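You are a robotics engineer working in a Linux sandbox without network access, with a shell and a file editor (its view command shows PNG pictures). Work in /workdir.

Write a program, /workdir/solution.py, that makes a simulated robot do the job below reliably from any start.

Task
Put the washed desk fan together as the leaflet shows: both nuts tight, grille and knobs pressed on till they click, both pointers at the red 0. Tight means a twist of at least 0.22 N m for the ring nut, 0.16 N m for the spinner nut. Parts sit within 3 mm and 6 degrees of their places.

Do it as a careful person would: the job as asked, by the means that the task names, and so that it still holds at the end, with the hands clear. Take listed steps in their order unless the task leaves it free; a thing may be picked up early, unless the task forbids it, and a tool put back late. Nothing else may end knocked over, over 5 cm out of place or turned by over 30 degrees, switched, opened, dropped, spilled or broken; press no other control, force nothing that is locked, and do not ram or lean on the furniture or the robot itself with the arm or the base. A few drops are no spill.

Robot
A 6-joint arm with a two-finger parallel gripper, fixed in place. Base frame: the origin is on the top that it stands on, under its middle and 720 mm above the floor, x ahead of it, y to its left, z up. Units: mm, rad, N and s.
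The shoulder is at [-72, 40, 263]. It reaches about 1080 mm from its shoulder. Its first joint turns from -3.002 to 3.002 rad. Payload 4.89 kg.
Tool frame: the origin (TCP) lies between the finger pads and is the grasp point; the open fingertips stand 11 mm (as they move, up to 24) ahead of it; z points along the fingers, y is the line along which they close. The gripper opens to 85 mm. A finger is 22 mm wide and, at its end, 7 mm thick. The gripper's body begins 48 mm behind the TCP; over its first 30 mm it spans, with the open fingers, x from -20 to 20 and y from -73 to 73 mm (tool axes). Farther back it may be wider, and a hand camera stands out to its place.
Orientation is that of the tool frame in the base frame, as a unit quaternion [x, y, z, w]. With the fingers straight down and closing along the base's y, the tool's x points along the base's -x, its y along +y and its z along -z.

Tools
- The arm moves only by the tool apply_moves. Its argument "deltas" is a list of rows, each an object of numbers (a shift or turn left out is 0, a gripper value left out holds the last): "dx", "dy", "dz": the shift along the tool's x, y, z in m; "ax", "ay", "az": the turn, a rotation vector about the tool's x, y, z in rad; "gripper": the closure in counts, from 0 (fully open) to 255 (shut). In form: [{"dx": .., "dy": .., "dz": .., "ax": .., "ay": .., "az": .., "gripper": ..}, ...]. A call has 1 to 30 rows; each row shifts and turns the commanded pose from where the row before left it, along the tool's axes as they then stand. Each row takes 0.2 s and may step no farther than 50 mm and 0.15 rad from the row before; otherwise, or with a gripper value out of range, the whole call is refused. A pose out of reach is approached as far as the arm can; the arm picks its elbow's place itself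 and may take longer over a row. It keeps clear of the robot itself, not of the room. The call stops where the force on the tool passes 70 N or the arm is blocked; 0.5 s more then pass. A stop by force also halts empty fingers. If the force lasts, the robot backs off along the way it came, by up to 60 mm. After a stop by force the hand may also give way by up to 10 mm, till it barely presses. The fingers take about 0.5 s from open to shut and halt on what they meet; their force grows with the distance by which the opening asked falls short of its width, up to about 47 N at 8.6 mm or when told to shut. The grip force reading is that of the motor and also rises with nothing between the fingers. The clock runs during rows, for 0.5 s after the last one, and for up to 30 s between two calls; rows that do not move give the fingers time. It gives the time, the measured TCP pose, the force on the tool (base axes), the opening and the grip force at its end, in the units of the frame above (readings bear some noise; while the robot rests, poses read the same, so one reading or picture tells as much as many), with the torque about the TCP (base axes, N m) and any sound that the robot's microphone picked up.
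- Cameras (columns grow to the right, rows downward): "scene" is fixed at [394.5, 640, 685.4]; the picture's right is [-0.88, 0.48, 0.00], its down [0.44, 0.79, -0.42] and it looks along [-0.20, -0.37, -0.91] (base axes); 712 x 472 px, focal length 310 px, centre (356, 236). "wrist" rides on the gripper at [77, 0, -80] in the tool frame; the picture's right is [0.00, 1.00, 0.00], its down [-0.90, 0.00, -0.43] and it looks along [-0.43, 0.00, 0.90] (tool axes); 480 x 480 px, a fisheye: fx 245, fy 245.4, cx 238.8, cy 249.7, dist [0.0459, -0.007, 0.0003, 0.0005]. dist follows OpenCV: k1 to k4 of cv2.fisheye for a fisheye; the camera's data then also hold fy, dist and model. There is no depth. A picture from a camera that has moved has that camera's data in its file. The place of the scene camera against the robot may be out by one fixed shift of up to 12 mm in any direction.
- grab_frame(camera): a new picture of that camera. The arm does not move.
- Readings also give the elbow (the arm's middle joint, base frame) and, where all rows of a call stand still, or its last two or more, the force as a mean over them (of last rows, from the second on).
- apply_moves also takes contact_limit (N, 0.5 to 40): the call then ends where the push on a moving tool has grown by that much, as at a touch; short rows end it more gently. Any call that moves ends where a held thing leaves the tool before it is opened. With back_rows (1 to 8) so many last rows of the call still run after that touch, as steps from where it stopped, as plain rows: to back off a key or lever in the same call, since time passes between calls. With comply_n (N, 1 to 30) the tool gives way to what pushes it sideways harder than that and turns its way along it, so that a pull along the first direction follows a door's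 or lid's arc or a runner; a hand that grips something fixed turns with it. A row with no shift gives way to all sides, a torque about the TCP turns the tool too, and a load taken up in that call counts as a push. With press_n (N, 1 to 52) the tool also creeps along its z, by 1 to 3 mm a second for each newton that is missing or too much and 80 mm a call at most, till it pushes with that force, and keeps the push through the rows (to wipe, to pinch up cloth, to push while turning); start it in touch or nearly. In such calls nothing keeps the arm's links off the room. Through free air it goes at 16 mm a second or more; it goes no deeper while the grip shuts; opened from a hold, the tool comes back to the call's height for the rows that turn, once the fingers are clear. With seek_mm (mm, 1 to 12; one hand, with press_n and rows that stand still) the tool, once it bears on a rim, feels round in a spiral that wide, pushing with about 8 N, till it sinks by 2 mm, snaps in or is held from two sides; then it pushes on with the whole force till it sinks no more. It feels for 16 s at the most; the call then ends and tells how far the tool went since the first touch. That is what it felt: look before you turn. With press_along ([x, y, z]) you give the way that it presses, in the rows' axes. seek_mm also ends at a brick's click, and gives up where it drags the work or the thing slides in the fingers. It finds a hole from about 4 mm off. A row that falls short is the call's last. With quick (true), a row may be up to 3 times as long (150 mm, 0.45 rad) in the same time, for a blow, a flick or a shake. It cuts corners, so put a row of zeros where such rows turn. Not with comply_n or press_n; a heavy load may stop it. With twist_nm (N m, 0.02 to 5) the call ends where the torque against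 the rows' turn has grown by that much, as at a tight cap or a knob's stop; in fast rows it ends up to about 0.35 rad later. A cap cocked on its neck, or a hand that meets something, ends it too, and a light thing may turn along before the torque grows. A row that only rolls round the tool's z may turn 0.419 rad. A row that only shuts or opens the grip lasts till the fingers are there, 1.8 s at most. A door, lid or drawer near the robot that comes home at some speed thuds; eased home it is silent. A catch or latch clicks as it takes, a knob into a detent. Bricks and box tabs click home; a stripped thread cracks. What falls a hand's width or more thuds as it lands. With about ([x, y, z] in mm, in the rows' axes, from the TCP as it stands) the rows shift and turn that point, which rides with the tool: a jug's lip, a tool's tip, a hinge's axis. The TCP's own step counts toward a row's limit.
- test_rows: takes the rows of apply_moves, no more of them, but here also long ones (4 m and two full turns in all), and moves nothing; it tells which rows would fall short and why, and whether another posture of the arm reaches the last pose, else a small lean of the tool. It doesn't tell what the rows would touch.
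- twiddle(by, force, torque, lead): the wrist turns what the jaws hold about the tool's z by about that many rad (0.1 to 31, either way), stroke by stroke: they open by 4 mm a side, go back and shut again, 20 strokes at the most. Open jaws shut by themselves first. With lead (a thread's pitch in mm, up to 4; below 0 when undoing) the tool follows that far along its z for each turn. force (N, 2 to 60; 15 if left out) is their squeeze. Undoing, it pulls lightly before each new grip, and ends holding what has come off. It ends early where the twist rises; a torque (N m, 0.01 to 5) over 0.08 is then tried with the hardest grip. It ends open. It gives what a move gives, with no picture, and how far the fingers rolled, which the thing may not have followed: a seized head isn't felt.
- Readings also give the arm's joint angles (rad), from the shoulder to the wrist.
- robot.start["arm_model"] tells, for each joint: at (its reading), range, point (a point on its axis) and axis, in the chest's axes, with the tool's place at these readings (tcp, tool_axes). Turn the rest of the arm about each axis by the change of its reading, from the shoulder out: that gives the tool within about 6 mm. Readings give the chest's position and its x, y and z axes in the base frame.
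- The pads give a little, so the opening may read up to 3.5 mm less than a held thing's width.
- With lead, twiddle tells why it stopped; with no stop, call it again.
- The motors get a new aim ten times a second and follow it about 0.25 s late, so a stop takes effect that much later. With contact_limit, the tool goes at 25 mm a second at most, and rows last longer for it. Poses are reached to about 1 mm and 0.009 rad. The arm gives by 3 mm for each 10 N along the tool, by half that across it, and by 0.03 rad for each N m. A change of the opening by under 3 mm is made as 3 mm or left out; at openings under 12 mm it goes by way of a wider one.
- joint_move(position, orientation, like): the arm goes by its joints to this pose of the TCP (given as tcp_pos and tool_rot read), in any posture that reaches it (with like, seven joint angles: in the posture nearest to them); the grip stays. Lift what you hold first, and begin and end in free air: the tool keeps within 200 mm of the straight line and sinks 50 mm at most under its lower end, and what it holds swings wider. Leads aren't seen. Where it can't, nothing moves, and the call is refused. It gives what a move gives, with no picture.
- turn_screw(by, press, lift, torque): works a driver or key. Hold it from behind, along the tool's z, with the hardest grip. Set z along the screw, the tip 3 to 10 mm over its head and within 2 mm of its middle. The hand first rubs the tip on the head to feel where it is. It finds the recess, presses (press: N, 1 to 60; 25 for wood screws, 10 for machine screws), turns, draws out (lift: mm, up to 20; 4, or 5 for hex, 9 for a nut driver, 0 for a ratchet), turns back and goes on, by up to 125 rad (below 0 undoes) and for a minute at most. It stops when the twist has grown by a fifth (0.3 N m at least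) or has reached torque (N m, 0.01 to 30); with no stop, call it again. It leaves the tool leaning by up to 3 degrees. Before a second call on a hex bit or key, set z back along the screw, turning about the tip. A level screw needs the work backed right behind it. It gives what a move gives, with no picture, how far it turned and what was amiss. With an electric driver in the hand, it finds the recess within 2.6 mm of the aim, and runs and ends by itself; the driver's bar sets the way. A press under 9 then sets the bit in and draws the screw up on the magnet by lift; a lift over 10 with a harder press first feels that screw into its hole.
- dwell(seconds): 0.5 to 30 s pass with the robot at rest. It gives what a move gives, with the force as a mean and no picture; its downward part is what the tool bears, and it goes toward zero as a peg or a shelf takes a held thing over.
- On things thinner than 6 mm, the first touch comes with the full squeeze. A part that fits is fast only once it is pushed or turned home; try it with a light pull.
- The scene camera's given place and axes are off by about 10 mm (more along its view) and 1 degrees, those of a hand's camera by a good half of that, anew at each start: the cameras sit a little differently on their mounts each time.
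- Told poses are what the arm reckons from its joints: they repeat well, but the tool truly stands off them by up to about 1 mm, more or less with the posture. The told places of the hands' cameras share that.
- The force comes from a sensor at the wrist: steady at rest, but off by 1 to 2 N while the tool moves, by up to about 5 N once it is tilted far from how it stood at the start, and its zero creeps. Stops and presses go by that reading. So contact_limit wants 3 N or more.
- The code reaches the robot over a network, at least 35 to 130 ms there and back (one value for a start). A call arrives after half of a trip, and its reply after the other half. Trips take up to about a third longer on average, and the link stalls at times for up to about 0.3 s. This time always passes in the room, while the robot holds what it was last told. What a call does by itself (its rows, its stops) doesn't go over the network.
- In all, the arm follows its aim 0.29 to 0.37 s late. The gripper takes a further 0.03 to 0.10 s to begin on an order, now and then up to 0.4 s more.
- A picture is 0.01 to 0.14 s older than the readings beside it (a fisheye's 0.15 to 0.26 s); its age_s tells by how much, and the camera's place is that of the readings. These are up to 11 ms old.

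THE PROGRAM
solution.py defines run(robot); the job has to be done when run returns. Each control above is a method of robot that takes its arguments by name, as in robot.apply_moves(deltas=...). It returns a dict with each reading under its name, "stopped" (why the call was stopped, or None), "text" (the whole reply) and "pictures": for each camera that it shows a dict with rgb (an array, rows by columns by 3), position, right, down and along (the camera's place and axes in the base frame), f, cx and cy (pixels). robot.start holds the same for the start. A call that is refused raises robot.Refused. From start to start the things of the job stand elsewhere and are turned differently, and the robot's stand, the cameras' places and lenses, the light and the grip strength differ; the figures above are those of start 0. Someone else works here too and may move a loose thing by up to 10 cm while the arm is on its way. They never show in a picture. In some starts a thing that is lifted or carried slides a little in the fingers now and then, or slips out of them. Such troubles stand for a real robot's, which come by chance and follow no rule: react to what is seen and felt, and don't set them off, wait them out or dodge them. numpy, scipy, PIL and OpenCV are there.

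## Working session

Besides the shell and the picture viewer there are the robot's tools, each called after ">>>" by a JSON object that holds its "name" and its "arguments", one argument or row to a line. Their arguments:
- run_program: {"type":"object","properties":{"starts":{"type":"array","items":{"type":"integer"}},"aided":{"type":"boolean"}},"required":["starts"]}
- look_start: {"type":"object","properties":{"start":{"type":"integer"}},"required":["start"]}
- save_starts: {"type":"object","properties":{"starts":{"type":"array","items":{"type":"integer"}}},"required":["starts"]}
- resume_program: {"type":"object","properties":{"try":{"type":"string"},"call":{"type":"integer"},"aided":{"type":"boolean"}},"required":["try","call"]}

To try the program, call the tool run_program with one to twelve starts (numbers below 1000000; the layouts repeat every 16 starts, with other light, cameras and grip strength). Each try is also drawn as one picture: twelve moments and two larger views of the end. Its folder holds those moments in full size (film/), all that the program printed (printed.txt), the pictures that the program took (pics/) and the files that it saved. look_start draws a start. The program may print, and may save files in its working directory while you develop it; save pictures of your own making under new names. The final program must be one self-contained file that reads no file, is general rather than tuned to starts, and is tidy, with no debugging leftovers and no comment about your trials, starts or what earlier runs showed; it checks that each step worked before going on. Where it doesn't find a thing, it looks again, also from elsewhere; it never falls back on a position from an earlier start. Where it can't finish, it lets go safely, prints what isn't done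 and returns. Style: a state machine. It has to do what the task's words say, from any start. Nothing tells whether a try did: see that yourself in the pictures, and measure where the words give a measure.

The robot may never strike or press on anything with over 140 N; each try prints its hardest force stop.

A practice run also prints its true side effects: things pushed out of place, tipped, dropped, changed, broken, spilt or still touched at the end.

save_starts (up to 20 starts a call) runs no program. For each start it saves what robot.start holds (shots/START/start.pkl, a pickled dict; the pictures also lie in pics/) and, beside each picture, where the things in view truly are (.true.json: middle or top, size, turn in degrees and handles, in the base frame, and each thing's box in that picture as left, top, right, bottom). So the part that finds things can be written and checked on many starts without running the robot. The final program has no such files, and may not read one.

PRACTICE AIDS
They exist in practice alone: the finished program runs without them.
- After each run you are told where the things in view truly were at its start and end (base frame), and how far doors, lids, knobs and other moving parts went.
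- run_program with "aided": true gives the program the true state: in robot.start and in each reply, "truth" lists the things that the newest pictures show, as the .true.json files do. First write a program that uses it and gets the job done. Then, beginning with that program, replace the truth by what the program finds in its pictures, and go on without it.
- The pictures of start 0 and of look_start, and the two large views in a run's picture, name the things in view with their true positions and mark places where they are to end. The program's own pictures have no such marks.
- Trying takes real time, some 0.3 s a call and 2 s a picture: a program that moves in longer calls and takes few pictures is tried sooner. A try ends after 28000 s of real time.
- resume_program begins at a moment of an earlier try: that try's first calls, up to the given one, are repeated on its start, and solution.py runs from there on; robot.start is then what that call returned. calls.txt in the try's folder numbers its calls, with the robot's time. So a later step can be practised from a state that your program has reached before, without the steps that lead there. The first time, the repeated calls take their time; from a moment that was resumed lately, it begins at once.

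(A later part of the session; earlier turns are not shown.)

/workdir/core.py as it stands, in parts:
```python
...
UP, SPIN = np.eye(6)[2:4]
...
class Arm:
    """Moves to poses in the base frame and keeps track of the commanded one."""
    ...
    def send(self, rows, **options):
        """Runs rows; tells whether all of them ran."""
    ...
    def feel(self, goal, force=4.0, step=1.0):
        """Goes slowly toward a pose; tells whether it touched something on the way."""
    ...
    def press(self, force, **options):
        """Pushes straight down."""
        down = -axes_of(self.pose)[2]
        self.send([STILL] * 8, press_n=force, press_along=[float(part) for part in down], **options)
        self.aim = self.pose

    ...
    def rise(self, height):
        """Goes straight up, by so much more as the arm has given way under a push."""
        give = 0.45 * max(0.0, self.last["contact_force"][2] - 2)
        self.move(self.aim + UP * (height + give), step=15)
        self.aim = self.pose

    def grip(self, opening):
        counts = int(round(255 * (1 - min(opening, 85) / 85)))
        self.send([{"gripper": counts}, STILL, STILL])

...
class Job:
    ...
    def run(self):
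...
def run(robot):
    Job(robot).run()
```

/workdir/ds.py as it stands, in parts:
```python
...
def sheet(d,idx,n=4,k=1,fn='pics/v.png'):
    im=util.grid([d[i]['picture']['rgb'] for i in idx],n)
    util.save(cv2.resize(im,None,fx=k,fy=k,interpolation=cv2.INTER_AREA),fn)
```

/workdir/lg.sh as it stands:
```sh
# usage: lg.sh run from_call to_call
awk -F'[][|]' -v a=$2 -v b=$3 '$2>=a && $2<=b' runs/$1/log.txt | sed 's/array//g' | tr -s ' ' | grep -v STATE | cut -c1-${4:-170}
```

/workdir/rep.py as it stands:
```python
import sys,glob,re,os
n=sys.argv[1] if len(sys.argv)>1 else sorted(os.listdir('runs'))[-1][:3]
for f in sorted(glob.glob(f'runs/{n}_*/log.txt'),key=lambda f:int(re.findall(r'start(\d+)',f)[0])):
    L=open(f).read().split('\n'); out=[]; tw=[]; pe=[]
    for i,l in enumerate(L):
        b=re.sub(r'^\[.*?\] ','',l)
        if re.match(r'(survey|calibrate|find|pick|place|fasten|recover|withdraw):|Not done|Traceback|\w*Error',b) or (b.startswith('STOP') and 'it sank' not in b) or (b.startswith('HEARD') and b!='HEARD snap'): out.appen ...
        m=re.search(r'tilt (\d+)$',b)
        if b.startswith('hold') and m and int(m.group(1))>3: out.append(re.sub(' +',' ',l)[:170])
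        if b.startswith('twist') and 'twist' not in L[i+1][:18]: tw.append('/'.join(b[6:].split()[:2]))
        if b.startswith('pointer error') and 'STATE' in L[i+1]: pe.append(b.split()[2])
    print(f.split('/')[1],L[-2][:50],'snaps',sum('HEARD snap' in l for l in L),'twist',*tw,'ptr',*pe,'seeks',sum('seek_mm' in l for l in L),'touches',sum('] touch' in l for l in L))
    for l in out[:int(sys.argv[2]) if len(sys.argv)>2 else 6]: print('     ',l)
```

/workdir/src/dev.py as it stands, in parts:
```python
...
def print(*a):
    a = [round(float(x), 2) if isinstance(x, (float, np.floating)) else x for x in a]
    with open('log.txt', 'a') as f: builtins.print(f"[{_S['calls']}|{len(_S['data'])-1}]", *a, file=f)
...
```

>>> {"name": "run_program", "arguments": {
  "starts": [7,10,12,13,15,20,24,27],
  "aided": true
}}

```text
start 7: the program ran to its end; ended at 759 s after 366 calls; force stops 0; side effects: none; picture: runs/024_start7/film.png
truly, at the start (base frame, mm): desk fan base middle [470.0, 345.0, 89.0], turned 174.0 degrees; rear guard middle [824.0, 283.0, 22.0], turned 126.0 degrees; three-winged rotor middle [263.0, 441.0, 20.0], turned -159.0 degrees; pointer knob middle [818.0, 449.0, 14.0], turned -176.0 degrees; pointer knob middle [767.0, 506.0, 14.0], turned 146.0 degrees; ring nut middle [683.0, 488.0, 12.0], turned -162.0 degrees; spinner nut middle [109.0, 481.0, 13.0], turned -14.0 degrees; front grille middle [149.0, 286.0, 40.0], turned -179.0 degrees; teal parts tray middle [197.0, 352.0, 7.0], turned -179.0 degrees
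truly, at the end (base frame, mm): desk fan base middle [470.0, 345.0, 89.0], turned 174.0 degrees; rear guard middle [720.0, 278.0, 40.0], turned 120.0 degrees; three-winged rotor middle [263.0, 441.0, 20.0], turned -159.0 degrees; pointer knob middle [521.0, 426.0, 38.0], turned 172.0 degrees; pointer knob middle [438.0, 435.0, 38.0], turned 174.0 degrees; ring nut middle [579.0, 462.0, 51.0], turned -125.0 degrees; spinner nut middle [109.0, 481.0, 13.0], turned -14.0 degrees; front grille middle [149.0, 286.0, 40.0], turned -179.0 degrees; blue parts tray middle [673.0, 359.0, 31.0], turned -178.0 degrees; blue t-shirt middle [1063.0, 161.0, 32.0], its own corners (two of the hem, then the upper outer ends) [[984.0, 157.0, 1.0], [1056.0, 165.0, 1.0], [1112.0, 63.0, 1.0], [1008.0, 238.0, 1.0]], the middle of its top edge [1147.0, 139.0, 5.0], 20% lying open

start 10: the program ran to its end; ended at 996 s after 412 calls; force stops 0; side effects: none; picture: runs/024_start10/film.png
truly, at the start (base frame, mm): desk fan base middle [485.0, 365.0, 89.0], turned 176.0 degrees; rear guard middle [828.0, 283.0, 22.0], turned -174.0 degrees; three-winged rotor middle [270.0, 409.0, 20.0], turned -167.0 degrees; pointer knob middle [898.0, 454.0, 14.0], turned 149.0 degrees; pointer knob middle [704.0, 460.0, 14.0], turned 26.0 degrees; ring nut middle [663.0, 344.0, 12.0], turned -176.0 degrees; spinner nut middle [98.0, 401.0, 13.0], turned -79.0 degrees; front grille middle [136.0, 270.0, 40.0], turned 173.0 degrees; teal parts tray middle [193.0, 329.0, 7.0], turned 173.0 degrees
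truly, at the end (base frame, mm): desk fan base middle [483.0, 360.0, 89.0], turned 172.0 degrees; rear guard middle [478.0, 327.0, 130.0], turned -175.0 degrees; three-winged rotor middle [477.0, 332.0, 152.0], turned -179.0 degrees; pointer knob middle [537.0, 440.0, 38.0], turned 170.0 degrees; pointer knob middle [454.0, 452.0, 38.0], turned 172.0 degrees; ring nut middle [478.0, 327.0, 123.0], turned -169.0 degrees; spinner nut middle [478.0, 327.0, 177.0], turned 22.0 degrees; front grille middle [478.0, 327.0, 176.0], turned 146.0 degrees; teal parts tray middle [193.0, 329.0, 7.0], turned 173.0 degrees; blue parts tray middle [782.0, 333.0, 7.0], turned -174.0 degrees; desk fan leaflet middle [497.0, -53.0, 133.0], turned 172.0 degrees

start 12: the program ran to its end; ended at 1193 s after 610 calls; force stops 0; side effects: none; picture: runs/024_start12/film.png
truly, at the start (base frame, mm): desk fan base middle [425.0, 356.0, 89.0], turned -170.0 degrees; rear guard middle [756.0, 258.0, 22.0], turned 174.0 degrees; three-winged rotor middle [207.0, 431.0, 20.0], turned -160.0 degrees; pointer knob middle [841.0, 521.0, 10.0], turned -133.0 degrees; pointer knob middle [767.0, 402.0, 14.0], turned 170.0 degrees; ring nut middle [608.0, 391.0, 12.0], turned 40.0 degrees; spinner nut middle [15.0, 469.0, 13.0], turned -103.0 degrees; front grille middle [90.0, 277.0, 40.0], turned -180.0 degrees; blue parts tray middle [704.0, 340.0, 7.0], turned 165.0 degrees; desk fan leaflet middle [472.0, -31.0, 133.0], turned -176.0 degrees
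truly, at the end (base frame, mm): desk fan base middle [425.0, 352.0, 89.0], turned -177.0 degrees; rear guard middle [426.0, 318.0, 130.0], turned -164.0 degrees; three-winged rotor middle [425.0, 323.0, 152.0], turned -176.0 degrees; pointer knob middle [462.0, 441.0, 38.0], turned -178.0 degrees; pointer knob middle [378.0, 436.0, 38.0], turned -179.0 degrees; ring nut middle [427.0, 319.0, 123.0], turned 88.0 degrees; spinner nut middle [476.0, 332.0, 126.0], turned -89.0 degrees; front grille middle [90.0, 277.0, 40.0], turned 180.0 degrees; blue t-shirt middle [1013.0, 161.0, 32.0], its own corners (two of the hem, then the upper outer ends) [[934.0, 157.0, 1.0], [1006.0, 165.0, 1.0], [1062.0, 63.0, 1.0], [958.0, 238.0, 1.0]], the middle of its top edge [1097.0, 139.0, 5.0], 20% lying open; blue parts tray middle [704.0, 340.0, 7.0], turned 165.0 degrees
truly, parts that move: pedal bin lid turns from 0 (shut) to 94 (open) degrees: -0 at the start, -0 to -0 on the way, -0 at the end

start 13: the program ran to its end; ended at 916 s after 394 calls; force stops 0; side effects: none; picture: runs/024_start13/film.png
truly, at the start (base frame, mm): desk fan base middle [472.0, 358.0, 89.0], turned -179.0 degrees; rear guard middle [816.0, 246.0, 22.0], turned -63.0 degrees; three-winged rotor middle [271.0, 418.0, 20.0], turned -163.0 degrees; pointer knob middle [863.0, 456.0, 14.0], turned 171.0 degrees; pointer knob middle [748.0, 408.0, 14.0], turned -91.0 degrees; ring nut middle [641.0, 436.0, 12.0], turned 60.0 degrees; spinner nut middle [85.0, 452.0, 13.0], turned 90.0 degrees; front grille middle [146.0, 272.0, 40.0], turned 177.0 degrees; teal parts tray middle [199.0, 333.0, 7.0], turned 177.0 degrees
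truly, at the end (base frame, mm): desk fan base middle [470.0, 352.0, 89.0], turned 174.0 degrees; rear guard middle [466.0, 318.0, 130.0], turned -60.0 degrees; three-winged rotor middle [464.0, 323.0, 152.0], turned -178.0 degrees; pointer knob middle [521.0, 433.0, 38.0], turned 171.0 degrees; pointer knob middle [438.0, 442.0, 38.0], turned 174.0 degrees; ring nut middle [466.0, 318.0, 123.0], turned 70.0 degrees; spinner nut middle [466.0, 318.0, 177.0], turned 101.0 degrees; front grille middle [466.0, 318.0, 176.0], turned 159.0 degrees; teal parts tray middle [199.0, 333.0, 7.0], turned 177.0 degrees; blue parts tray middle [752.0, 348.0, 7.0], turned 175.0 degrees; desk fan leaflet middle [585.0, -65.0, 133.0], turned 165.0 degrees

start 15: the program ran to its end; ended at 949 s after 393 calls; force stops 0; side effects: none; picture: runs/024_start15/film.png
truly, at the start (base frame, mm): desk fan base middle [459.0, 348.0, 89.0], turned -178.0 degrees; rear guard middle [685.0, 279.0, 22.0], turned 80.0 degrees; three-winged rotor middle [263.0, 420.0, 20.0], turned -160.0 degrees; pointer knob middle [820.0, 367.0, 14.0], turned -116.0 degrees; pointer knob middle [788.0, 433.0, 14.0], turned -124.0 degrees; ring nut middle [704.0, 448.0, 12.0], turned 177.0 degrees; spinner nut middle [92.0, 412.0, 13.0], turned -127.0 degrees; front grille middle [147.0, 266.0, 40.0], turned 180.0 degrees; teal parts tray middle [197.0, 331.0, 7.0], turned 180.0 degrees
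truly, at the end (base frame, mm): desk fan base middle [455.0, 344.0, 89.0], turned 176.0 degrees; rear guard middle [453.0, 311.0, 130.0], turned 85.0 degrees; three-winged rotor middle [451.0, 315.0, 152.0], turned -179.0 degrees; pointer knob middle [419.0, 433.0, 38.0], turned 174.0 degrees; pointer knob middle [503.0, 428.0, 38.0], turned 175.0 degrees; ring nut middle [453.0, 311.0, 123.0], turned -133.0 degrees; front grille middle [453.0, 311.0, 176.0], turned 163.0 degrees; teal parts tray middle [197.0, 331.0, 7.0], turned 180.0 degrees; desk fan leaflet middle [542.0, -21.0, 133.0], turned 165.0 degrees; blue parts tray middle [761.0, 325.0, 7.0], turned 177.0 degrees

start 20: the program ran to its end; ended at 919 s after 363 calls; force stops 0; side effects: none; picture: runs/024_start20/film.png
truly, at the start (base frame, mm): desk fan base middle [453.0, 360.0, 89.0], turned 179.0 degrees; rear guard middle [798.0, 276.0, 22.0], turned 179.0 degrees; three-winged rotor middle [259.0, 420.0, 20.0], turned -161.0 degrees; pointer knob middle [898.0, 421.0, 14.0], turned 154.0 degrees; pointer knob middle [842.0, 438.0, 14.0], turned 64.0 degrees; ring nut middle [672.0, 370.0, 12.0], turned 173.0 degrees; spinner nut middle [64.0, 415.0, 13.0], turned 97.0 degrees; front grille middle [141.0, 268.0, 40.0], turned 179.0 degrees; teal parts tray middle [192.0, 332.0, 7.0], turned 179.0 degrees
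truly, at the end (base frame, mm): desk fan base middle [452.0, 356.0, 89.0], turned 175.0 degrees; rear guard middle [448.0, 322.0, 130.0], turned -172.0 degrees; three-winged rotor middle [447.0, 327.0, 152.0], turned -178.0 degrees; pointer knob middle [501.0, 439.0, 38.0], turned 176.0 degrees; pointer knob middle [417.0, 446.0, 38.0], turned 174.0 degrees; ring nut middle [449.0, 323.0, 123.0], turned -123.0 degrees; spinner nut middle [449.0, 323.0, 177.0], turned 121.0 degrees; front grille middle [448.0, 322.0, 176.0], turned 164.0 degrees; desk fan leaflet middle [566.0, 23.0, 133.0], turned 173.0 degrees; teal parts tray middle [192.0, 332.0, 7.0], turned 179.0 degrees; blue parts tray middle [759.0, 332.0, 7.0], turned 179.0 degrees

start 24: the program ran to its end; ended at 959 s after 383 calls; force stops 0; side effects: none; picture: runs/024_start24/film.png
truly, at the start (base frame, mm): desk fan base middle [452.0, 349.0, 89.0], turned 179.0 degrees; rear guard middle [692.0, 269.0, 22.0], turned 54.0 degrees; three-winged rotor middle [249.0, 423.0, 20.0], turned -163.0 degrees; pointer knob middle [871.0, 436.0, 14.0], turned -80.0 degrees; pointer knob middle [739.0, 454.0, 14.0], turned 168.0 degrees; ring nut middle [656.0, 468.0, 12.0], turned 140.0 degrees; spinner nut middle [55.0, 463.0, 13.0], turned -65.0 degrees; front grille middle [124.0, 276.0, 40.0], turned 177.0 degrees; teal parts tray middle [177.0, 338.0, 7.0], turned 177.0 degrees
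truly, at the end (base frame, mm): desk fan base middle [449.0, 344.0, 89.0], turned 175.0 degrees; rear guard middle [447.0, 310.0, 130.0], turned 54.0 degrees; three-winged rotor middle [445.0, 315.0, 152.0], turned -179.0 degrees; pointer knob middle [415.0, 434.0, 38.0], turned 175.0 degrees; pointer knob middle [499.0, 426.0, 38.0], turned 174.0 degrees; ring nut middle [446.0, 310.0, 123.0], turned 43.0 degrees; spinner nut middle [446.0, 310.0, 177.0], turned -39.0 degrees; front grille middle [447.0, 310.0, 176.0], turned 150.0 degrees; teal parts tray middle [177.0, 338.0, 7.0], turned 177.0 degrees; blue parts tray middle [751.0, 326.0, 7.0], turned 177.0 degrees; desk fan leaflet middle [556.0, -58.0, 133.0], turned 178.0 degrees

start 27: the program ran to its end; ended at 893 s after 354 calls; force stops 0; side effects: none; picture: runs/024_start27/film.png
truly, at the start (base frame, mm): desk fan base middle [419.0, 276.0, 89.0], turned -3.0 degrees; rear guard middle [780.0, 302.0, 22.0], turned 174.0 degrees; three-winged rotor middle [210.0, 423.0, 20.0], turned -162.0 degrees; pointer knob middle [863.0, 490.0, 14.0], turned -33.0 degrees; pointer knob middle [694.0, 460.0, 14.0], turned -57.0 degrees; ring nut middle [610.0, 430.0, 12.0], turned 89.0 degrees; spinner nut middle [41.0, 453.0, 13.0], turned 113.0 degrees; front grille middle [89.0, 273.0, 40.0], turned 178.0 degrees; teal parts tray middle [141.0, 337.0, 7.0], turned 178.0 degrees
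truly, at the end (base frame, mm): desk fan base middle [414.0, 278.0, 89.0], turned -5.0 degrees; rear guard middle [417.0, 311.0, 130.0], turned -2.0 degrees; three-winged rotor middle [415.0, 315.0, 152.0], turned -177.0 degrees; pointer knob middle [448.0, 187.0, 38.0], turned -5.0 degrees; pointer knob middle [364.0, 196.0, 38.0], turned -5.0 degrees; ring nut middle [417.0, 311.0, 123.0], turned 93.0 degrees; spinner nut middle [417.0, 311.0, 177.0], turned 33.0 degrees; front grille middle [417.0, 311.0, 176.0], turned 153.0 degrees; teal parts tray middle [141.0, 337.0, 7.0], turned 178.0 degrees; blue parts tray middle [720.0, 353.0, 7.0], turned 178.0 degrees; desk fan leaflet middle [385.0, -75.0, 133.0], turned 179.0 degrees
```

```bash
cd /workdir && sed -i "s/'twist',\*tw,/'twist',len(tw),/" rep.py && python rep.py 024 16
```

```text
024_start7 [366|135] Not done: rear guard, ring nut, rotor, s snaps 2 twist 0 ptr 1.86 -0.97 seeks 0 touches 2
      [77|21] hold [437.35 433.55 53.42] [-0.92 1.05 0.14] [ 0. -0.] 0.78 target [437.93 435.25] T[436. 433. 51.] yaw 174.0 tilt 5
      [79|22] hold [437.71 435.79 47.34] [-0.09 -0.18 0.18] [ 0. -0.] 0.83 target [437.93 435.25] T[437. 435. 45.] yaw 174.0 tilt 5
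      [130|37] find: the rear guard is nowhere to be seen
      [170|54] find: the rear guard is nowhere to be seen
      [208|70] find: the rear guard is nowhere to be seen
      [246|86] find: the rear guard is nowhere to be seen
      [286|103] find: the rear guard is nowhere to be seen
      [324|119] find: the rear guard is nowhere to be seen
      [362|135] find: the rear guard is nowhere to be seen
      [366|135] Not done: rear guard, ring nut, rotor, spinner nut, front grille
024_start10 [412|79] The fan is put together. snaps 3 twist 8 ptr 2.05 0.43 seeks 2 touches 7
      [170|36] pick: the ring nut is no longer where it was
024_start12 [610|183] Not done: spinner nut, front grille snaps 2 twist 16 ptr 1.31 1.51 seeks 0 touches 6
      [352|69] fasten: the spinner nut isn't on its place
      [392|86] find: the spinner nut is nowhere to be seen
      [431|104] find: the spinner nut is nowhere to be seen
      [471|122] find: the spinner nut is nowhere to be seen
      [515|142] find: the spinner nut is nowhere to be seen
      [560|163] find: the spinner nut is nowhere to be seen
      [603|183] find: the spinner nut is nowhere to be seen
      [606|183] withdraw: a pose is out of reach
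      [608|183] recover: a pose is out of reach
      [610|183] recover: a pose is out of reach
      [610|183] Not done: spinner nut, front grille
024_start13 [394|73] The fan is put together. snaps 3 twist 13 ptr 2.33 -0.63 seeks 2 touches 7
024_start15 [393|75] The fan is put together. snaps 3 twist 10 ptr 0.73 2.26 seeks 1 touches 7
      [344|66] pick: the front grille is caught on something
024_start20 [363|68] The fan is put together. snaps 3 twist 8 ptr -0.52 0.44 seeks 1 touches 7
024_start24 [383|73] The fan is put together. snaps 3 twist 8 ptr 1.23 -0.45 seeks 0 touches 9
024_start27 [354|72] The fan is put together. snaps 3 twist 6 ptr -1.24 0.18 seeks 0 touches 7
      [68|20] pick: the knob is no longer where it was
```

View /workdir/runs/024_start7/film.png

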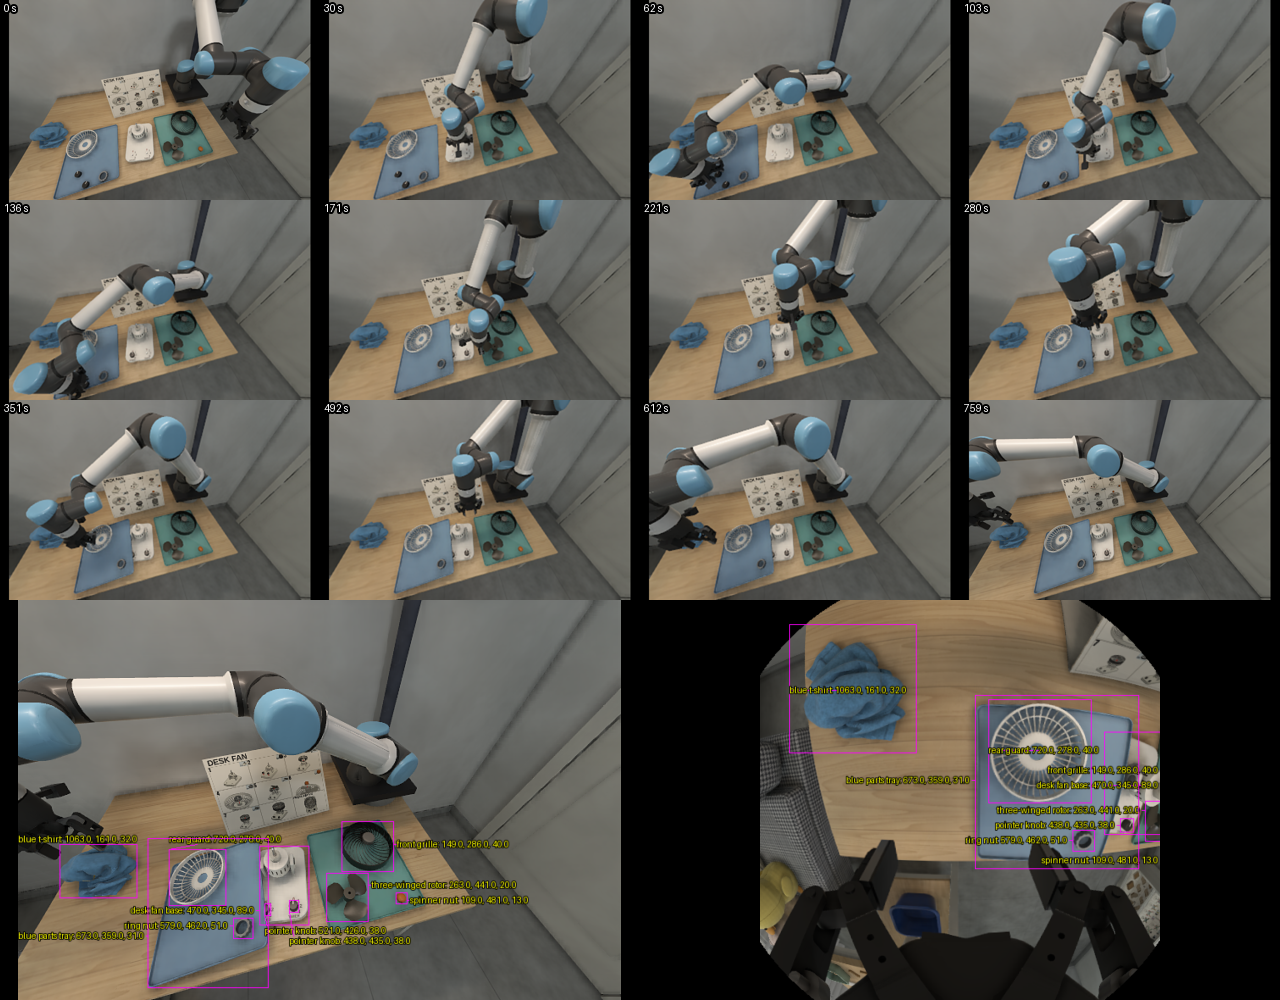

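```bash
cd /workdir && sh lg.sh 024_start7 58 84 200; sed -n 60,78p runs/024_start7/calls.txt | tr '\n' ';'; python - <<'E'
import ds,core,numpy as np,time
from core import *
d=ds.run('024_start7'); ds.sheet(d,[18,19,20,21],4,0.8)
for i in range(17,24): print(i,d[i]['pose'],[(t['centre'],t['yaw'],t['tilt']) for t in d[i]['truth'] if 'blue parts' in t['name']])
E
```

```text
[58|16] HEARD snap
[58|16] press 34 [521.3 425.8 70.9 -1.68 0.01 0. ] [-2.7, -1.2, 33.6] True
[61|17] in place [([521.28, 426.22, 29. ])] [521.39 425.18 29. ] T[521. 426. 28.] yaw 172.0 tilt 0
[61|17] pointer error 1.86 base yaw 173.44
[64|18] clutter [ 0. 3. 20. 25. 25. 21. 19. 17. 15. 5. 7. 16. 19. 20. 23. 25. 23. 17.]
[67|19] foot [767.18 506.39 4.36] 0.65 3.14 0.0 T[767. 506. 4.] yaw 146.0 tilt 0
[72|19] gripped [-0.08 -0.49 0.7 0.01 0.01 0. ] 30.1 [-0.03 -0.66 29.14]
[77|21] hold [437.35 433.55 53.42] [-0.92 1.05 0.14] [ 0. -0.] 0.78 target [437.93 435.25] T[436. 433. 51.] yaw 174.0 tilt 5
[79|22] hold [437.71 435.79 47.34] [-0.09 -0.18 0.18] [ 0. -0.] 0.83 target [437.93 435.25] T[437. 435. 45.] yaw 174.0 tilt 5
[83|22] touch [438.47 436.19 36.94] [1.2, 0.2, -0.1]
[84|22] {'comply_n': 2} [438.75 435.91 30.83] [-0.3, 1.5, 7.3]
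60 114.3 s apply_moves;61 114.3 s grab_frame;62 117.1 s apply_moves;63 117.2 s grab_frame;64 120.1 s apply_moves;65 126.8 s apply_moves;66 128.9 s apply_moves;67 129.0 s grab_frame;68 130.4 s apply_moves;69 131.7 s apply_moves;70 133.0 s apply_moves;71 136.1 s apply_moves;72 142.2 s apply_moves;73 144.3 s apply_moves;74 148.8 s apply_moves;75 148.9 s grab_frame;76 151.3 s apply_moves;77 151.3 s grab_frame;78 152.7 s apply_moves;17 [560.2  358.2   95.4   -1.06   0.     0.  ] [([767.0, 357.0, 7.0], -176.0, 0)]
18 [805.2  439.3  112.9   -1.05  -0.     0.  ] [([767.0, 357.0, 7.0], -176.0, 0)]
19 [767.3  506.6   60.     3.14  -0.     0.01] [([767.0, 357.0, 7.0], -176.0, 0)]
20 [358.   427.8  135.7    3.15   0.01   0.  ] [([672.0, 359.0, 31.0], -178.0, 9)]
21 [438.1  434.4   82.7    3.47   0.01  -0.  ] [([672.0, 359.0, 31.0], -178.0, 9)]
22 [438.6  436.5   76.8    3.47   0.01  -0.  ] [([672.0, 359.0, 31.0], -178.0, 9)]
23 [357.1  430.8  135.1    3.14   0.    -0.  ] [([673.0, 359.0, 31.0], -178.0, 9)]
```

View /workdir/pics/v.png

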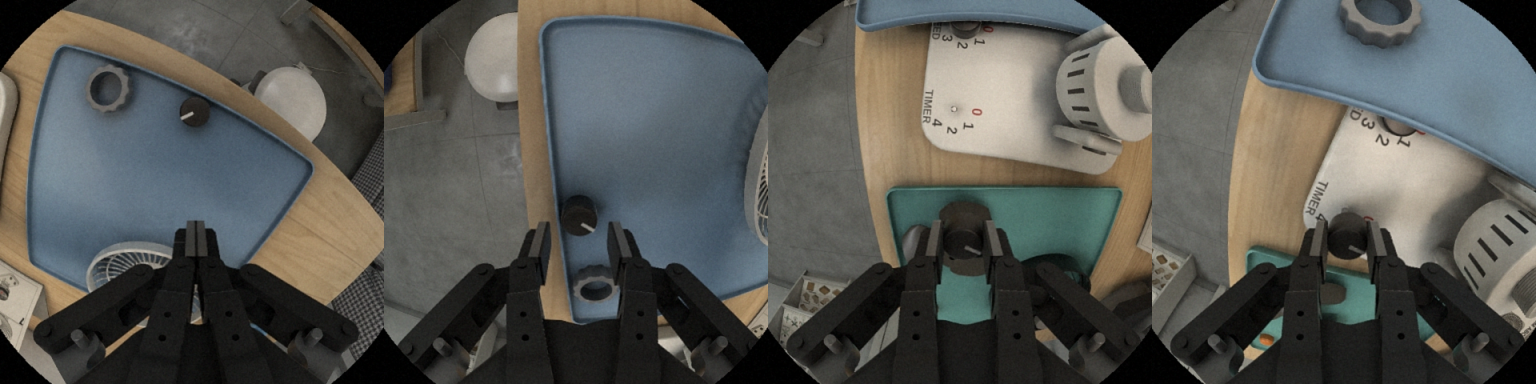

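```bash
cd /workdir && python - <<'E'
import glob,re,collections
W=collections.defaultdict(list)
for f in glob.glob('runs/02[234]_*/log.txt'):
    for l in open(f):
        m=re.search(r'STATE \w+ (\d)',l)
        if m: s=max(int(m.group(1)),1)
        m=re.search(r'gripped \[.*?\] ([\d.]+)',l)
        if m: W[s].append(float(m.group(1)))
for s in W: print(s,sorted(W[s])[:3],sorted(W[s])[-3:])
E
sh lg.sh 024_start12 330 358 200; sh lg.sh 024_start15 336 366 200; python - <<'E'
import ds,core,numpy as np,time
from core import *
d=ds.run('024_start12'); ds.sheet(d,[66,67,68,69],4,0.8)
for i in range(65,71): print(i,d[i]['pose'],[(t['centre'],t['yaw'],t['tilt']) for t in d[i]['truth'] if 'spinner' in t['name']])
E
```

```text
1 [27.3, 27.5, 27.5] [28.2, 28.2, 30.1]
2 [2.3, 2.3, 2.3] [4.3, 4.4, 4.5]
3 [45.6, 45.6, 46.0] [46.8, 46.8, 46.9]
4 [33.1, 33.2, 33.2] [33.6, 33.7, 33.7]
5 [28.0, 28.1, 28.3] [28.8, 28.9, 28.9]
6 [40.3, 40.4, 40.4] [40.9, 40.9, 40.9]
[332|65] clutter [ 0. 1. 1. 1. 3. 6. 9. 14. 16. 20. 20. 18. 15. 12. 6. 3. 1. 1.]
[334|66] foot [ 14.9 468.82 3.69] 0.85 0.0 0.0 T[ 15. 469. 4.] yaw -103.0 tilt 0
[339|66] gripped [-0.7 -0.12 0.68 0. -0. 0. ] 28.1 [-0.7 0.23 27.61]
[342|67] rim [-0.32 0.09 -0.28] 0.92
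[342|67] hold [425.53 316.72 193.08] [ 0.5 -0.02 -0.09] [ 0. -0.] 0.75 target [426.01 317.94] T[426. 317. 194.] yaw -78.0 tilt 0
[344|68] hold [426.17 318.75 185.8 ] [-0.63 0.07 -0.12] [ 0. -0.] 0.69 target [426.01 317.94] T[426. 319. 186.] yaw -78.0 tilt 0
[348|68] touch [425.57 318.35 177.6 ] [1.3, 0.2, 0.8]
[352|69] rim [ 0.06 -0.3 -0.26] 0.94
[352|69] in place [] [426.07 317.64 176. ] T[476. 332. 115.] yaw -89.0 tilt 172
[352|69] fasten: the spinner nut isn't on its place
[356|70] rim [-0.04 0.35 -0.2 ] 0.93
[356|70] in place [] [426.03 317.99 176. ] T[476. 332. 115.] yaw -89.0 tilt 172
[358|71] rim [ 0.27 -0. -0.18] 0.86
[338|66] foot [147.58 266.79 4.63] 0.66 0.7 0.0 T[147. 266. 4.] yaw 180.0 tilt 0
[343|66] gripped [ 0.02 0.11 0.75 -0.01 0. 0. ] 40.4 [ 0.09 -0.07 82.87]
[344|66] pick: the front grille is caught on something
[349|67] in place [] [453.77 311.02 141. ] T[146. 266. 4.] yaw 180.0 tilt 0
[351|68] rim [ 0.07 0.14 -0.03] 0.87
[362|72] foot [147.2 266.47 4.67] 0.69 0.7 0.0 T[146. 266. 4.] yaw 180.0 tilt 0
65 [ 81.5  505.9  111.3    0.53  -0.     0.  ] [([15.0, 469.0, 13.0], -103.0, 0)]
66 [ 15.5 468.3  58.5  -0.   -0.   -0. ] [([15.0, 469.0, 13.0], -103.0, 0)]
67 [425.4  316.6  220.6    0.44  -0.01   0.  ] [([426.0, 317.0, 202.0], -78.0, 0)]
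68 [425.5  318.3  213.2    0.44  -0.01   0.  ] [([426.0, 319.0, 195.0], -78.0, 0)]
69 [492.7  355.7  302.5    0.52  -0.     0.  ] [([476.0, 332.0, 126.0], -89.0, 172)]
70 [492.5  356.1  302.3    0.52  -0.    -0.  ] [([476.0, 332.0, 126.0], -89.0, 172)]
```

View /workdir/pics/v.png

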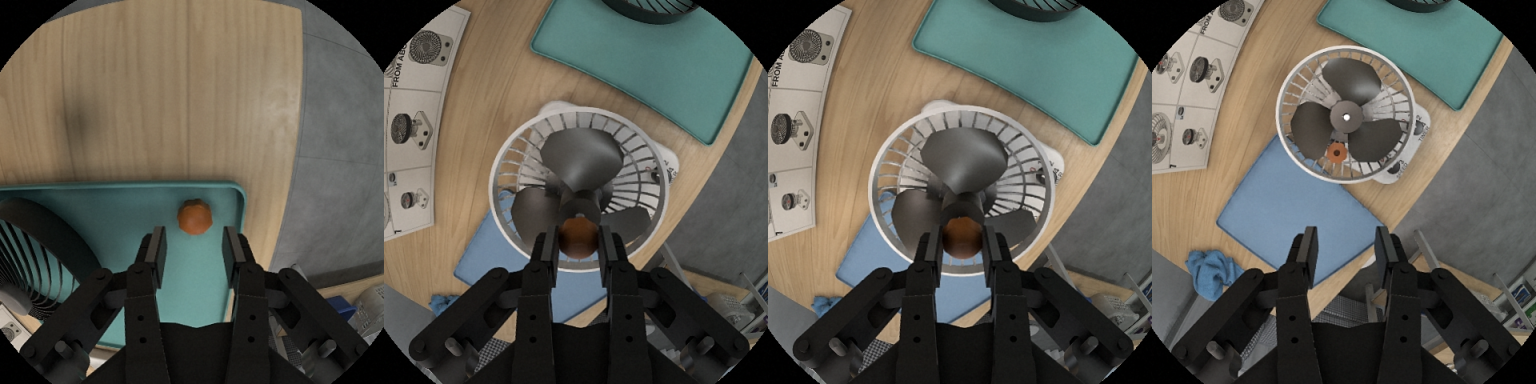

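```bash
cd /workdir && python - <<'E'
import glob,re,collections
for want in (5,3):
  for f in sorted(glob.glob('runs/02[234]_*/log.txt')):
    out=[]
    for l in open(f):
        m=re.search(r'STATE \w+ (\d)',l)
        if m: s=int(m.group(1))
        if s==want:
            l=re.sub(r' +',' ',l.strip()); l=l[l.index(']')+2:]
            if l.startswith('hold'): h=re.search(r'hold (\[.*?\]).*target (\[.*?\])',l).groups()
            if l.startswith('touch') or l.startswith('{'): out.append(l)
            if l.startswith('top') and not any(o.startswith('top') for o in out): out.append('top '+l[5:].split()[2])
    if out and (want==5 or '024' in f): print(f[5:16],h[1],*out)
E
grep -n "def \|twiddle\|press_n" exp7.py exp8.py | head -30
```

```text
022_start11 [417.21 311.16] touch [417.38 311.11 175.44] [0.4, 0.4, 0.9] top 7.62
022_start14 [488.66 307.11] touch [489.02 307.22 176.7 ] [0.4, 0.8, -0.5] top 7.72
022_start2/ [459.61 286.98] touch [459.35 287.33 175.37] [-0.5, 0.0, 0.6] top 7.42
022_start3/ [466.66 233.45] touch [466.6 232.95 175.88] [0.4, 0.6, -0.6] top 8.42
022_start5/ [460.9 293.62] touch [459.9 294. 175.35] [-3.2, 0.6, 1.3] top 8.12
023_start0/ [472.04 324.69] touch [472.03 324.92 176.46] [-2.0, -0.3, -0.4] top 8.02
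023_start1/ [474.69 333.92] touch [474.97 333.38 175.33] [0.8, -1.2, 0.7] top 8.12
023_start3/ [466.61 233.68] touch [466.23 233.12 176.08] [-0.2, -0.2, 1.2] top 8.12
023_start4/ [449.77 322.67] touch [448.39 322.94 176.06] [-2.1, 1.5, 1.4] top 7.72
023_start6/ [469.47 300.48] touch [469.99 300.93 175.56] [0.8, -0.2, 0.6] top 8.02
023_start9/ [458.25 321.59] touch [457.76 321.04 176.3 ] [0.3, -2.1, 0.1] top 8.62
024_start10 [478.74 327.09] touch [479.02 327.17 174.91] [0.0, 0.4, 0.5] top 9.42
024_start12 [426.01 317.94] touch [425.57 318.35 177.6 ] [1.3, 0.2, 0.8]
024_start13 [467.05 319.57] touch [466.85 319.53 175.34] [-0.8, -0.8, -2.4] top 8.12
024_start15 [454.25 311.93] touch [453.91 311.3 175.79] [-1.2, 1.1, -0.7] top 7.32
024_start20 [449.46 322.99] touch [449.45 322.9 176.14] [0.2, 0.4, -0.1] top 8.02
024_start24 [447.11 310.88] touch [446.58 311.3 175.66] [-0.6, -0.1, 0.4] top 7.82
024_start27 [417.79 310.7 ] touch [417.35 310.55 176.01] [0.0, 0.4, 0.8] top 7.82
024_start10 [483.04 331.2 ] touch [482.98 331.3 121.7 ] [-0.3, -0.1, 0.5] top 7.43
024_start12 [430.57 322.17] touch [430.45 322.51 130.44] [0.9, -0.2, 0.2] {'comply_n': 2} [430.76 322.84 122.34] [-0.3, 0.3, 6.9] top 7.47
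024_start13 [473.01 323.68] touch [472.89 323.48 130.75] [-0.4, 0.5, 0.1] {'comply_n': 2} [472.6 323.93 122.65] [-2.1, -0.8, 6.6] top 7.55
024_start15 [461.16 315.13] touch [461.01 314.8 122.43] [2.4, -1.3, -0.6] top 6.93
024_start20 [452.22 325.26] touch [451.95 325.92 129.2 ] [0.3, 1.2, -0.1] {'comply_n': 2} [452.34 325.58 123. ] [-1.1, 0.1, 6.5] top 7.6
024_start24 [451.83 314.5 ] touch [451.46 314.81 129.46] [-0.4, 0.2, 0.7] {'comply_n': 2} [451.17 315.06 122.46] [-4.7, 1.0, 9.1] top 7.69
024_start27 [419.95 309.74] touch [419.91 310.01 122.66] [-0.9, -0.1, 0.6] top 7.36
exp7.py:1:def run(robot):
exp7.py:18:        a.call('apply_moves',deltas=STILL(8),press_n=6,seek_mm=4);show(a.snap('g_seek'),'guard')
exp7.py:29:        r=a.call('twiddle',by=6,force=20,torque=0.3,lead=2);show(a.snap(f'r_tw{i}'),'ring')
exp8.py:1:def run(robot):
exp8.py:4:        r=a.call('twiddle',by=15,force=20,torque=0.3,lead=1);show(a.snap(f'r_tw{i}'),'ring')
exp8.py:26:        a.call('apply_moves',deltas=STILL(8),press_n=6,seek_mm=4);show(a.snap('o_seek'),'rotor')
exp8.py:36:    r=a.call('twiddle',by=6,force=20,torque=0.22,lead=1);r=a.snap(f's_tw');show(r,'spinner');show(r,'rotor')
```

```bash
cd /workdir && cat > exp14.py <<'E'

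def run(robot):
    np.set_printoptions(suppress=True,precision=2,linewidth=200)
    arm=Arm(robot)
    def show(tag):
        r=robot.grab_frame(camera='wrist'); t=[t for t in r['truth'] if 'spinner' in t['name']]
        print(tag,arm.pose,arm.last['contact_force'],arm.last['moment'],arm.last.get('stopped'),arm.last.get('heard'),[(x['centre'],x['foot_top_z'],x['yaw'],x['tilt']) for x in t])
    show('start')
    arm.press(7,comply_n=2); show('press')
    print(arm.feel(arm.aim+UP*5,force=11,step=0.5)); show('pull')
    arm.feel(arm.aim-UP*8,force=3); show('down')
    arm.press(7,comply_n=2); show('press')
    arm.send([{'az':0.25}]*10,press_n=5); arm.aim=arm.pose; show('turn')
    print(arm.feel(arm.aim+UP*6,force=11,step=0.5)); show('pull')
    arm.press(2); show('relax')
    arm.grip(40); show('open')
E
cat core.py exp14.py > solution.py
```

```text
(no output)
```

>>> {"name": "resume_program", "arguments": {
  "try": "024_start12",
  "call": 348,
  "aided": true
}}

```text
start 12: the program ran to its end; ended at 733 s after 17 calls; force stops 0; side effects: none; picture: runs/025_start12/film.png
truly, at the start (base frame, mm): desk fan base middle [425.0, 356.0, 89.0], turned -170.0 degrees; rear guard middle [756.0, 258.0, 22.0], turned 174.0 degrees; three-winged rotor middle [207.0, 431.0, 20.0], turned -160.0 degrees; pointer knob middle [841.0, 521.0, 10.0], turned -133.0 degrees; pointer knob middle [767.0, 402.0, 14.0], turned 170.0 degrees; ring nut middle [608.0, 391.0, 12.0], turned 40.0 degrees; spinner nut middle [15.0, 469.0, 13.0], turned -103.0 degrees; front grille middle [90.0, 277.0, 40.0], turned -180.0 degrees; blue parts tray middle [704.0, 340.0, 7.0], turned 165.0 degrees; desk fan leaflet middle [472.0, -31.0, 133.0],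 turned -176.0 degrees
truly, at the end (base frame, mm): desk fan base middle [425.0, 351.0, 89.0], turned -177.0 degrees; rear guard middle [426.0, 317.0, 130.0], turned -164.0 degrees; three-winged rotor middle [424.0, 322.0, 152.0], turned -177.0 degrees; pointer knob middle [463.0, 440.0, 38.0], turned -179.0 degrees; pointer knob middle [379.0, 436.0, 38.0], turned -179.0 degrees; ring nut middle [427.0, 318.0, 123.0], turned 87.0 degrees; spinner nut middle [427.0, 318.0, 184.0], turned 137.0 degrees; front grille middle [90.0, 277.0, 40.0], turned 180.0 degrees; blue parts tray middle [704.0, 340.0, 7.0], turned 165.0 degrees; teal parts tray middle [140.0, 342.0, 7.0], turned -180.0 degrees; desk fan leaflet middle [472.0, -31.0, 133.0], turned -176.0 degrees
truly, parts that move: pedal bin lid turns from 0 (shut) to 94 (open) degrees: -0 at the start, -0 to -0 on the way, -0 at the end
start [424.8  317.9  204.9    0.44  -0.01   0.  ] [1.3, 0.2, 0.8] [-0.01, 0.16, 0.02] stopped in row 7: the force on the tool changed by as much as was asked; the commanded pose now lies on the row's line, as far along as the tool got None [([425.0, 318.0, 187.0], [178.0, 195.0], -78.0, 0)]
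press [425.3  318.2  204.6    0.44  -0.    -0.  ] [15.9, 9.1, -9.3] [1.44, -2.3, 0.06] None None [([426.0, 319.0, 185.0], [176.0, 193.0], -78.0, 1)]
False
pull [425.   317.8  208.4    0.43  -0.01   0.  ] [0.8, 0.3, -1.0] [-0.03, 0.11, 0.01] None None [([426.0, 318.0, 190.0], [181.0, 198.0], -79.0, 0)]
down [425.5  317.7  202.7    0.43  -0.01  -0.  ] [1.3, -0.3, 0.3] [0.1, 0.09, 0.0] stopped in row 8: the force on the tool changed by as much as was asked; the commanded pose now lies on the row's line, as far along as the tool got None [([427.0, 318.0, 184.0], [176.0, 193.0], -79.0, 0)]
press [425.4  317.8  202.7    0.44  -0.01  -0.  ] [1.7, 1.2, 7.1] [-0.06, 0.11, 0.01] None None [([427.0, 318.0, 184.0], [176.0, 193.0], -79.0, 0)]
turn [426.7  319.2  202.4   -2.07   0.    -0.  ] [8.0, 4.4, 6.2] [0.18, 0.48, 0.04] None None [([426.0, 318.0, 184.0], [175.0, 192.0], 137.0, 0)]
False
pull [425.4  318.5  202.7   -2.07   0.01   0.  ] [4.8, 1.9, -7.8] [0.27, 0.08, 0.01] None None [([425.0, 318.0, 184.0], [176.0, 193.0], 137.0, 0)]
relax [426.6  318.7  202.3   -2.07   0.     0.  ] [7.1, 2.5, 1.3] [0.26, 0.27, 0.04] None None [([426.0, 318.0, 184.0], [175.0, 192.0], 137.0, 0)]
open [427.1  318.7  202.1   -2.07   0.     0.  ] [1.2, -0.6, 0.1] [0.1, 0.17, 0.03] None None [([427.0, 318.0, 184.0], [175.0, 192.0], 137.0, 0)]
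```

```bash
cd /workdir && cat > exp15.py <<'E'

def run(robot):
    np.set_printoptions(suppress=True,precision=2,linewidth=200)
    arm=Arm(robot)
    def show(tag):
        print(tag,arm.pose,arm.width,arm.last['contact_force'],arm.last['moment'],[robot.dwell(seconds=0.5)['contact_force'] for _ in range(2)])
    show('start')
    arm.grip(0); show('grip')
    arm.rise(14); show('lift')
    arm.feel(arm.aim-UP*16,step=2); show('down')
    arm.grip(40); show('open'); arm.rise(25); show('up')
E
cat core.py exp15.py > solution.py
```

```text
(no output)
```

>>> {"name": "resume_program", "arguments": {
  "try": "024_start7",
  "call": 71,
  "aided": true
}}

```text
start 7: the program ran to its end; ended at 162 s after 17 calls; force stops 0; side effects: none; picture: runs/026_start7/film.png
truly, at the start (base frame, mm): desk fan base middle [470.0, 345.0, 89.0], turned 174.0 degrees; rear guard middle [824.0, 283.0, 22.0], turned 126.0 degrees; three-winged rotor middle [263.0, 441.0, 20.0], turned -159.0 degrees; pointer knob middle [818.0, 449.0, 14.0], turned -176.0 degrees; pointer knob middle [767.0, 506.0, 14.0], turned 146.0 degrees; ring nut middle [683.0, 488.0, 12.0], turned -162.0 degrees; spinner nut middle [109.0, 481.0, 13.0], turned -14.0 degrees; front grille middle [149.0, 286.0, 40.0], turned -179.0 degrees; teal parts tray middle [197.0, 352.0, 7.0], turned -179.0 degrees
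truly, at the end (base frame, mm): desk fan base middle [470.0, 345.0, 89.0], turned 174.0 degrees; rear guard middle [797.0, 273.0, 22.0], turned 119.0 degrees; three-winged rotor middle [263.0, 441.0, 20.0], turned -159.0 degrees; pointer knob middle [521.0, 426.0, 38.0], turned 172.0 degrees; pointer knob middle [765.0, 505.0, 14.0], turned 158.0 degrees; ring nut middle [681.0, 489.0, 12.0], turned -165.0 degrees; spinner nut middle [109.0, 481.0, 13.0], turned -14.0 degrees; front grille middle [149.0, 286.0, 40.0], turned -179.0 degrees; blue parts tray middle [757.0, 353.0, 7.0], turned -180.0 degrees
start [767.3  505.8   33.3    3.15   0.01  -0.01] 39.2 [0.2, 1.2, 0.5] [-0.01, 0.01, -0.02] [[0.3, 1.0, 0.2], [0.2, 1.2, 0.2]]
grip [767.3  505.6   33.7    3.15   0.01   0.  ] 30.1 [0.5, -0.3, 2.2] [-0.05, 0.11, 0.09] [[0.3, -0.4, 2.2], [0.6, 0.1, 1.4]]
lift [767.1  505.7   46.7    3.15   0.01   0.  ] 30.1 [0.2, -0.2, -2.6] [-0.04, 0.0, 0.07] [[0.3, -0.3, -2.5], [0.7, 0.3, -2.5]]
down [767.2  506.3   33.6    3.16   0.01   0.  ] 29.5 [-0.2, 0.6, 0.8] [-0.06, -0.08, 0.07] [[0.2, 0.9, 1.2], [0.3, 1.0, 1.2]]
open [767.2  506.3   33.6    3.15   0.01   0.  ] 40.3 [0.0, 0.5, 0.9] [-0.08, -0.03, 0.0] [[-0.4, 0.6, 1.0], [-0.4, 0.3, 0.9]]
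up [767.3  506.2   58.5    3.15   0.01   0.  ] 40.3 [-0.5, 0.7, 0.1] [-0.08, -0.09, -0.02] [[-0.3, 0.5, -0.1], [-0.4, 0.3, 0.0]]
```

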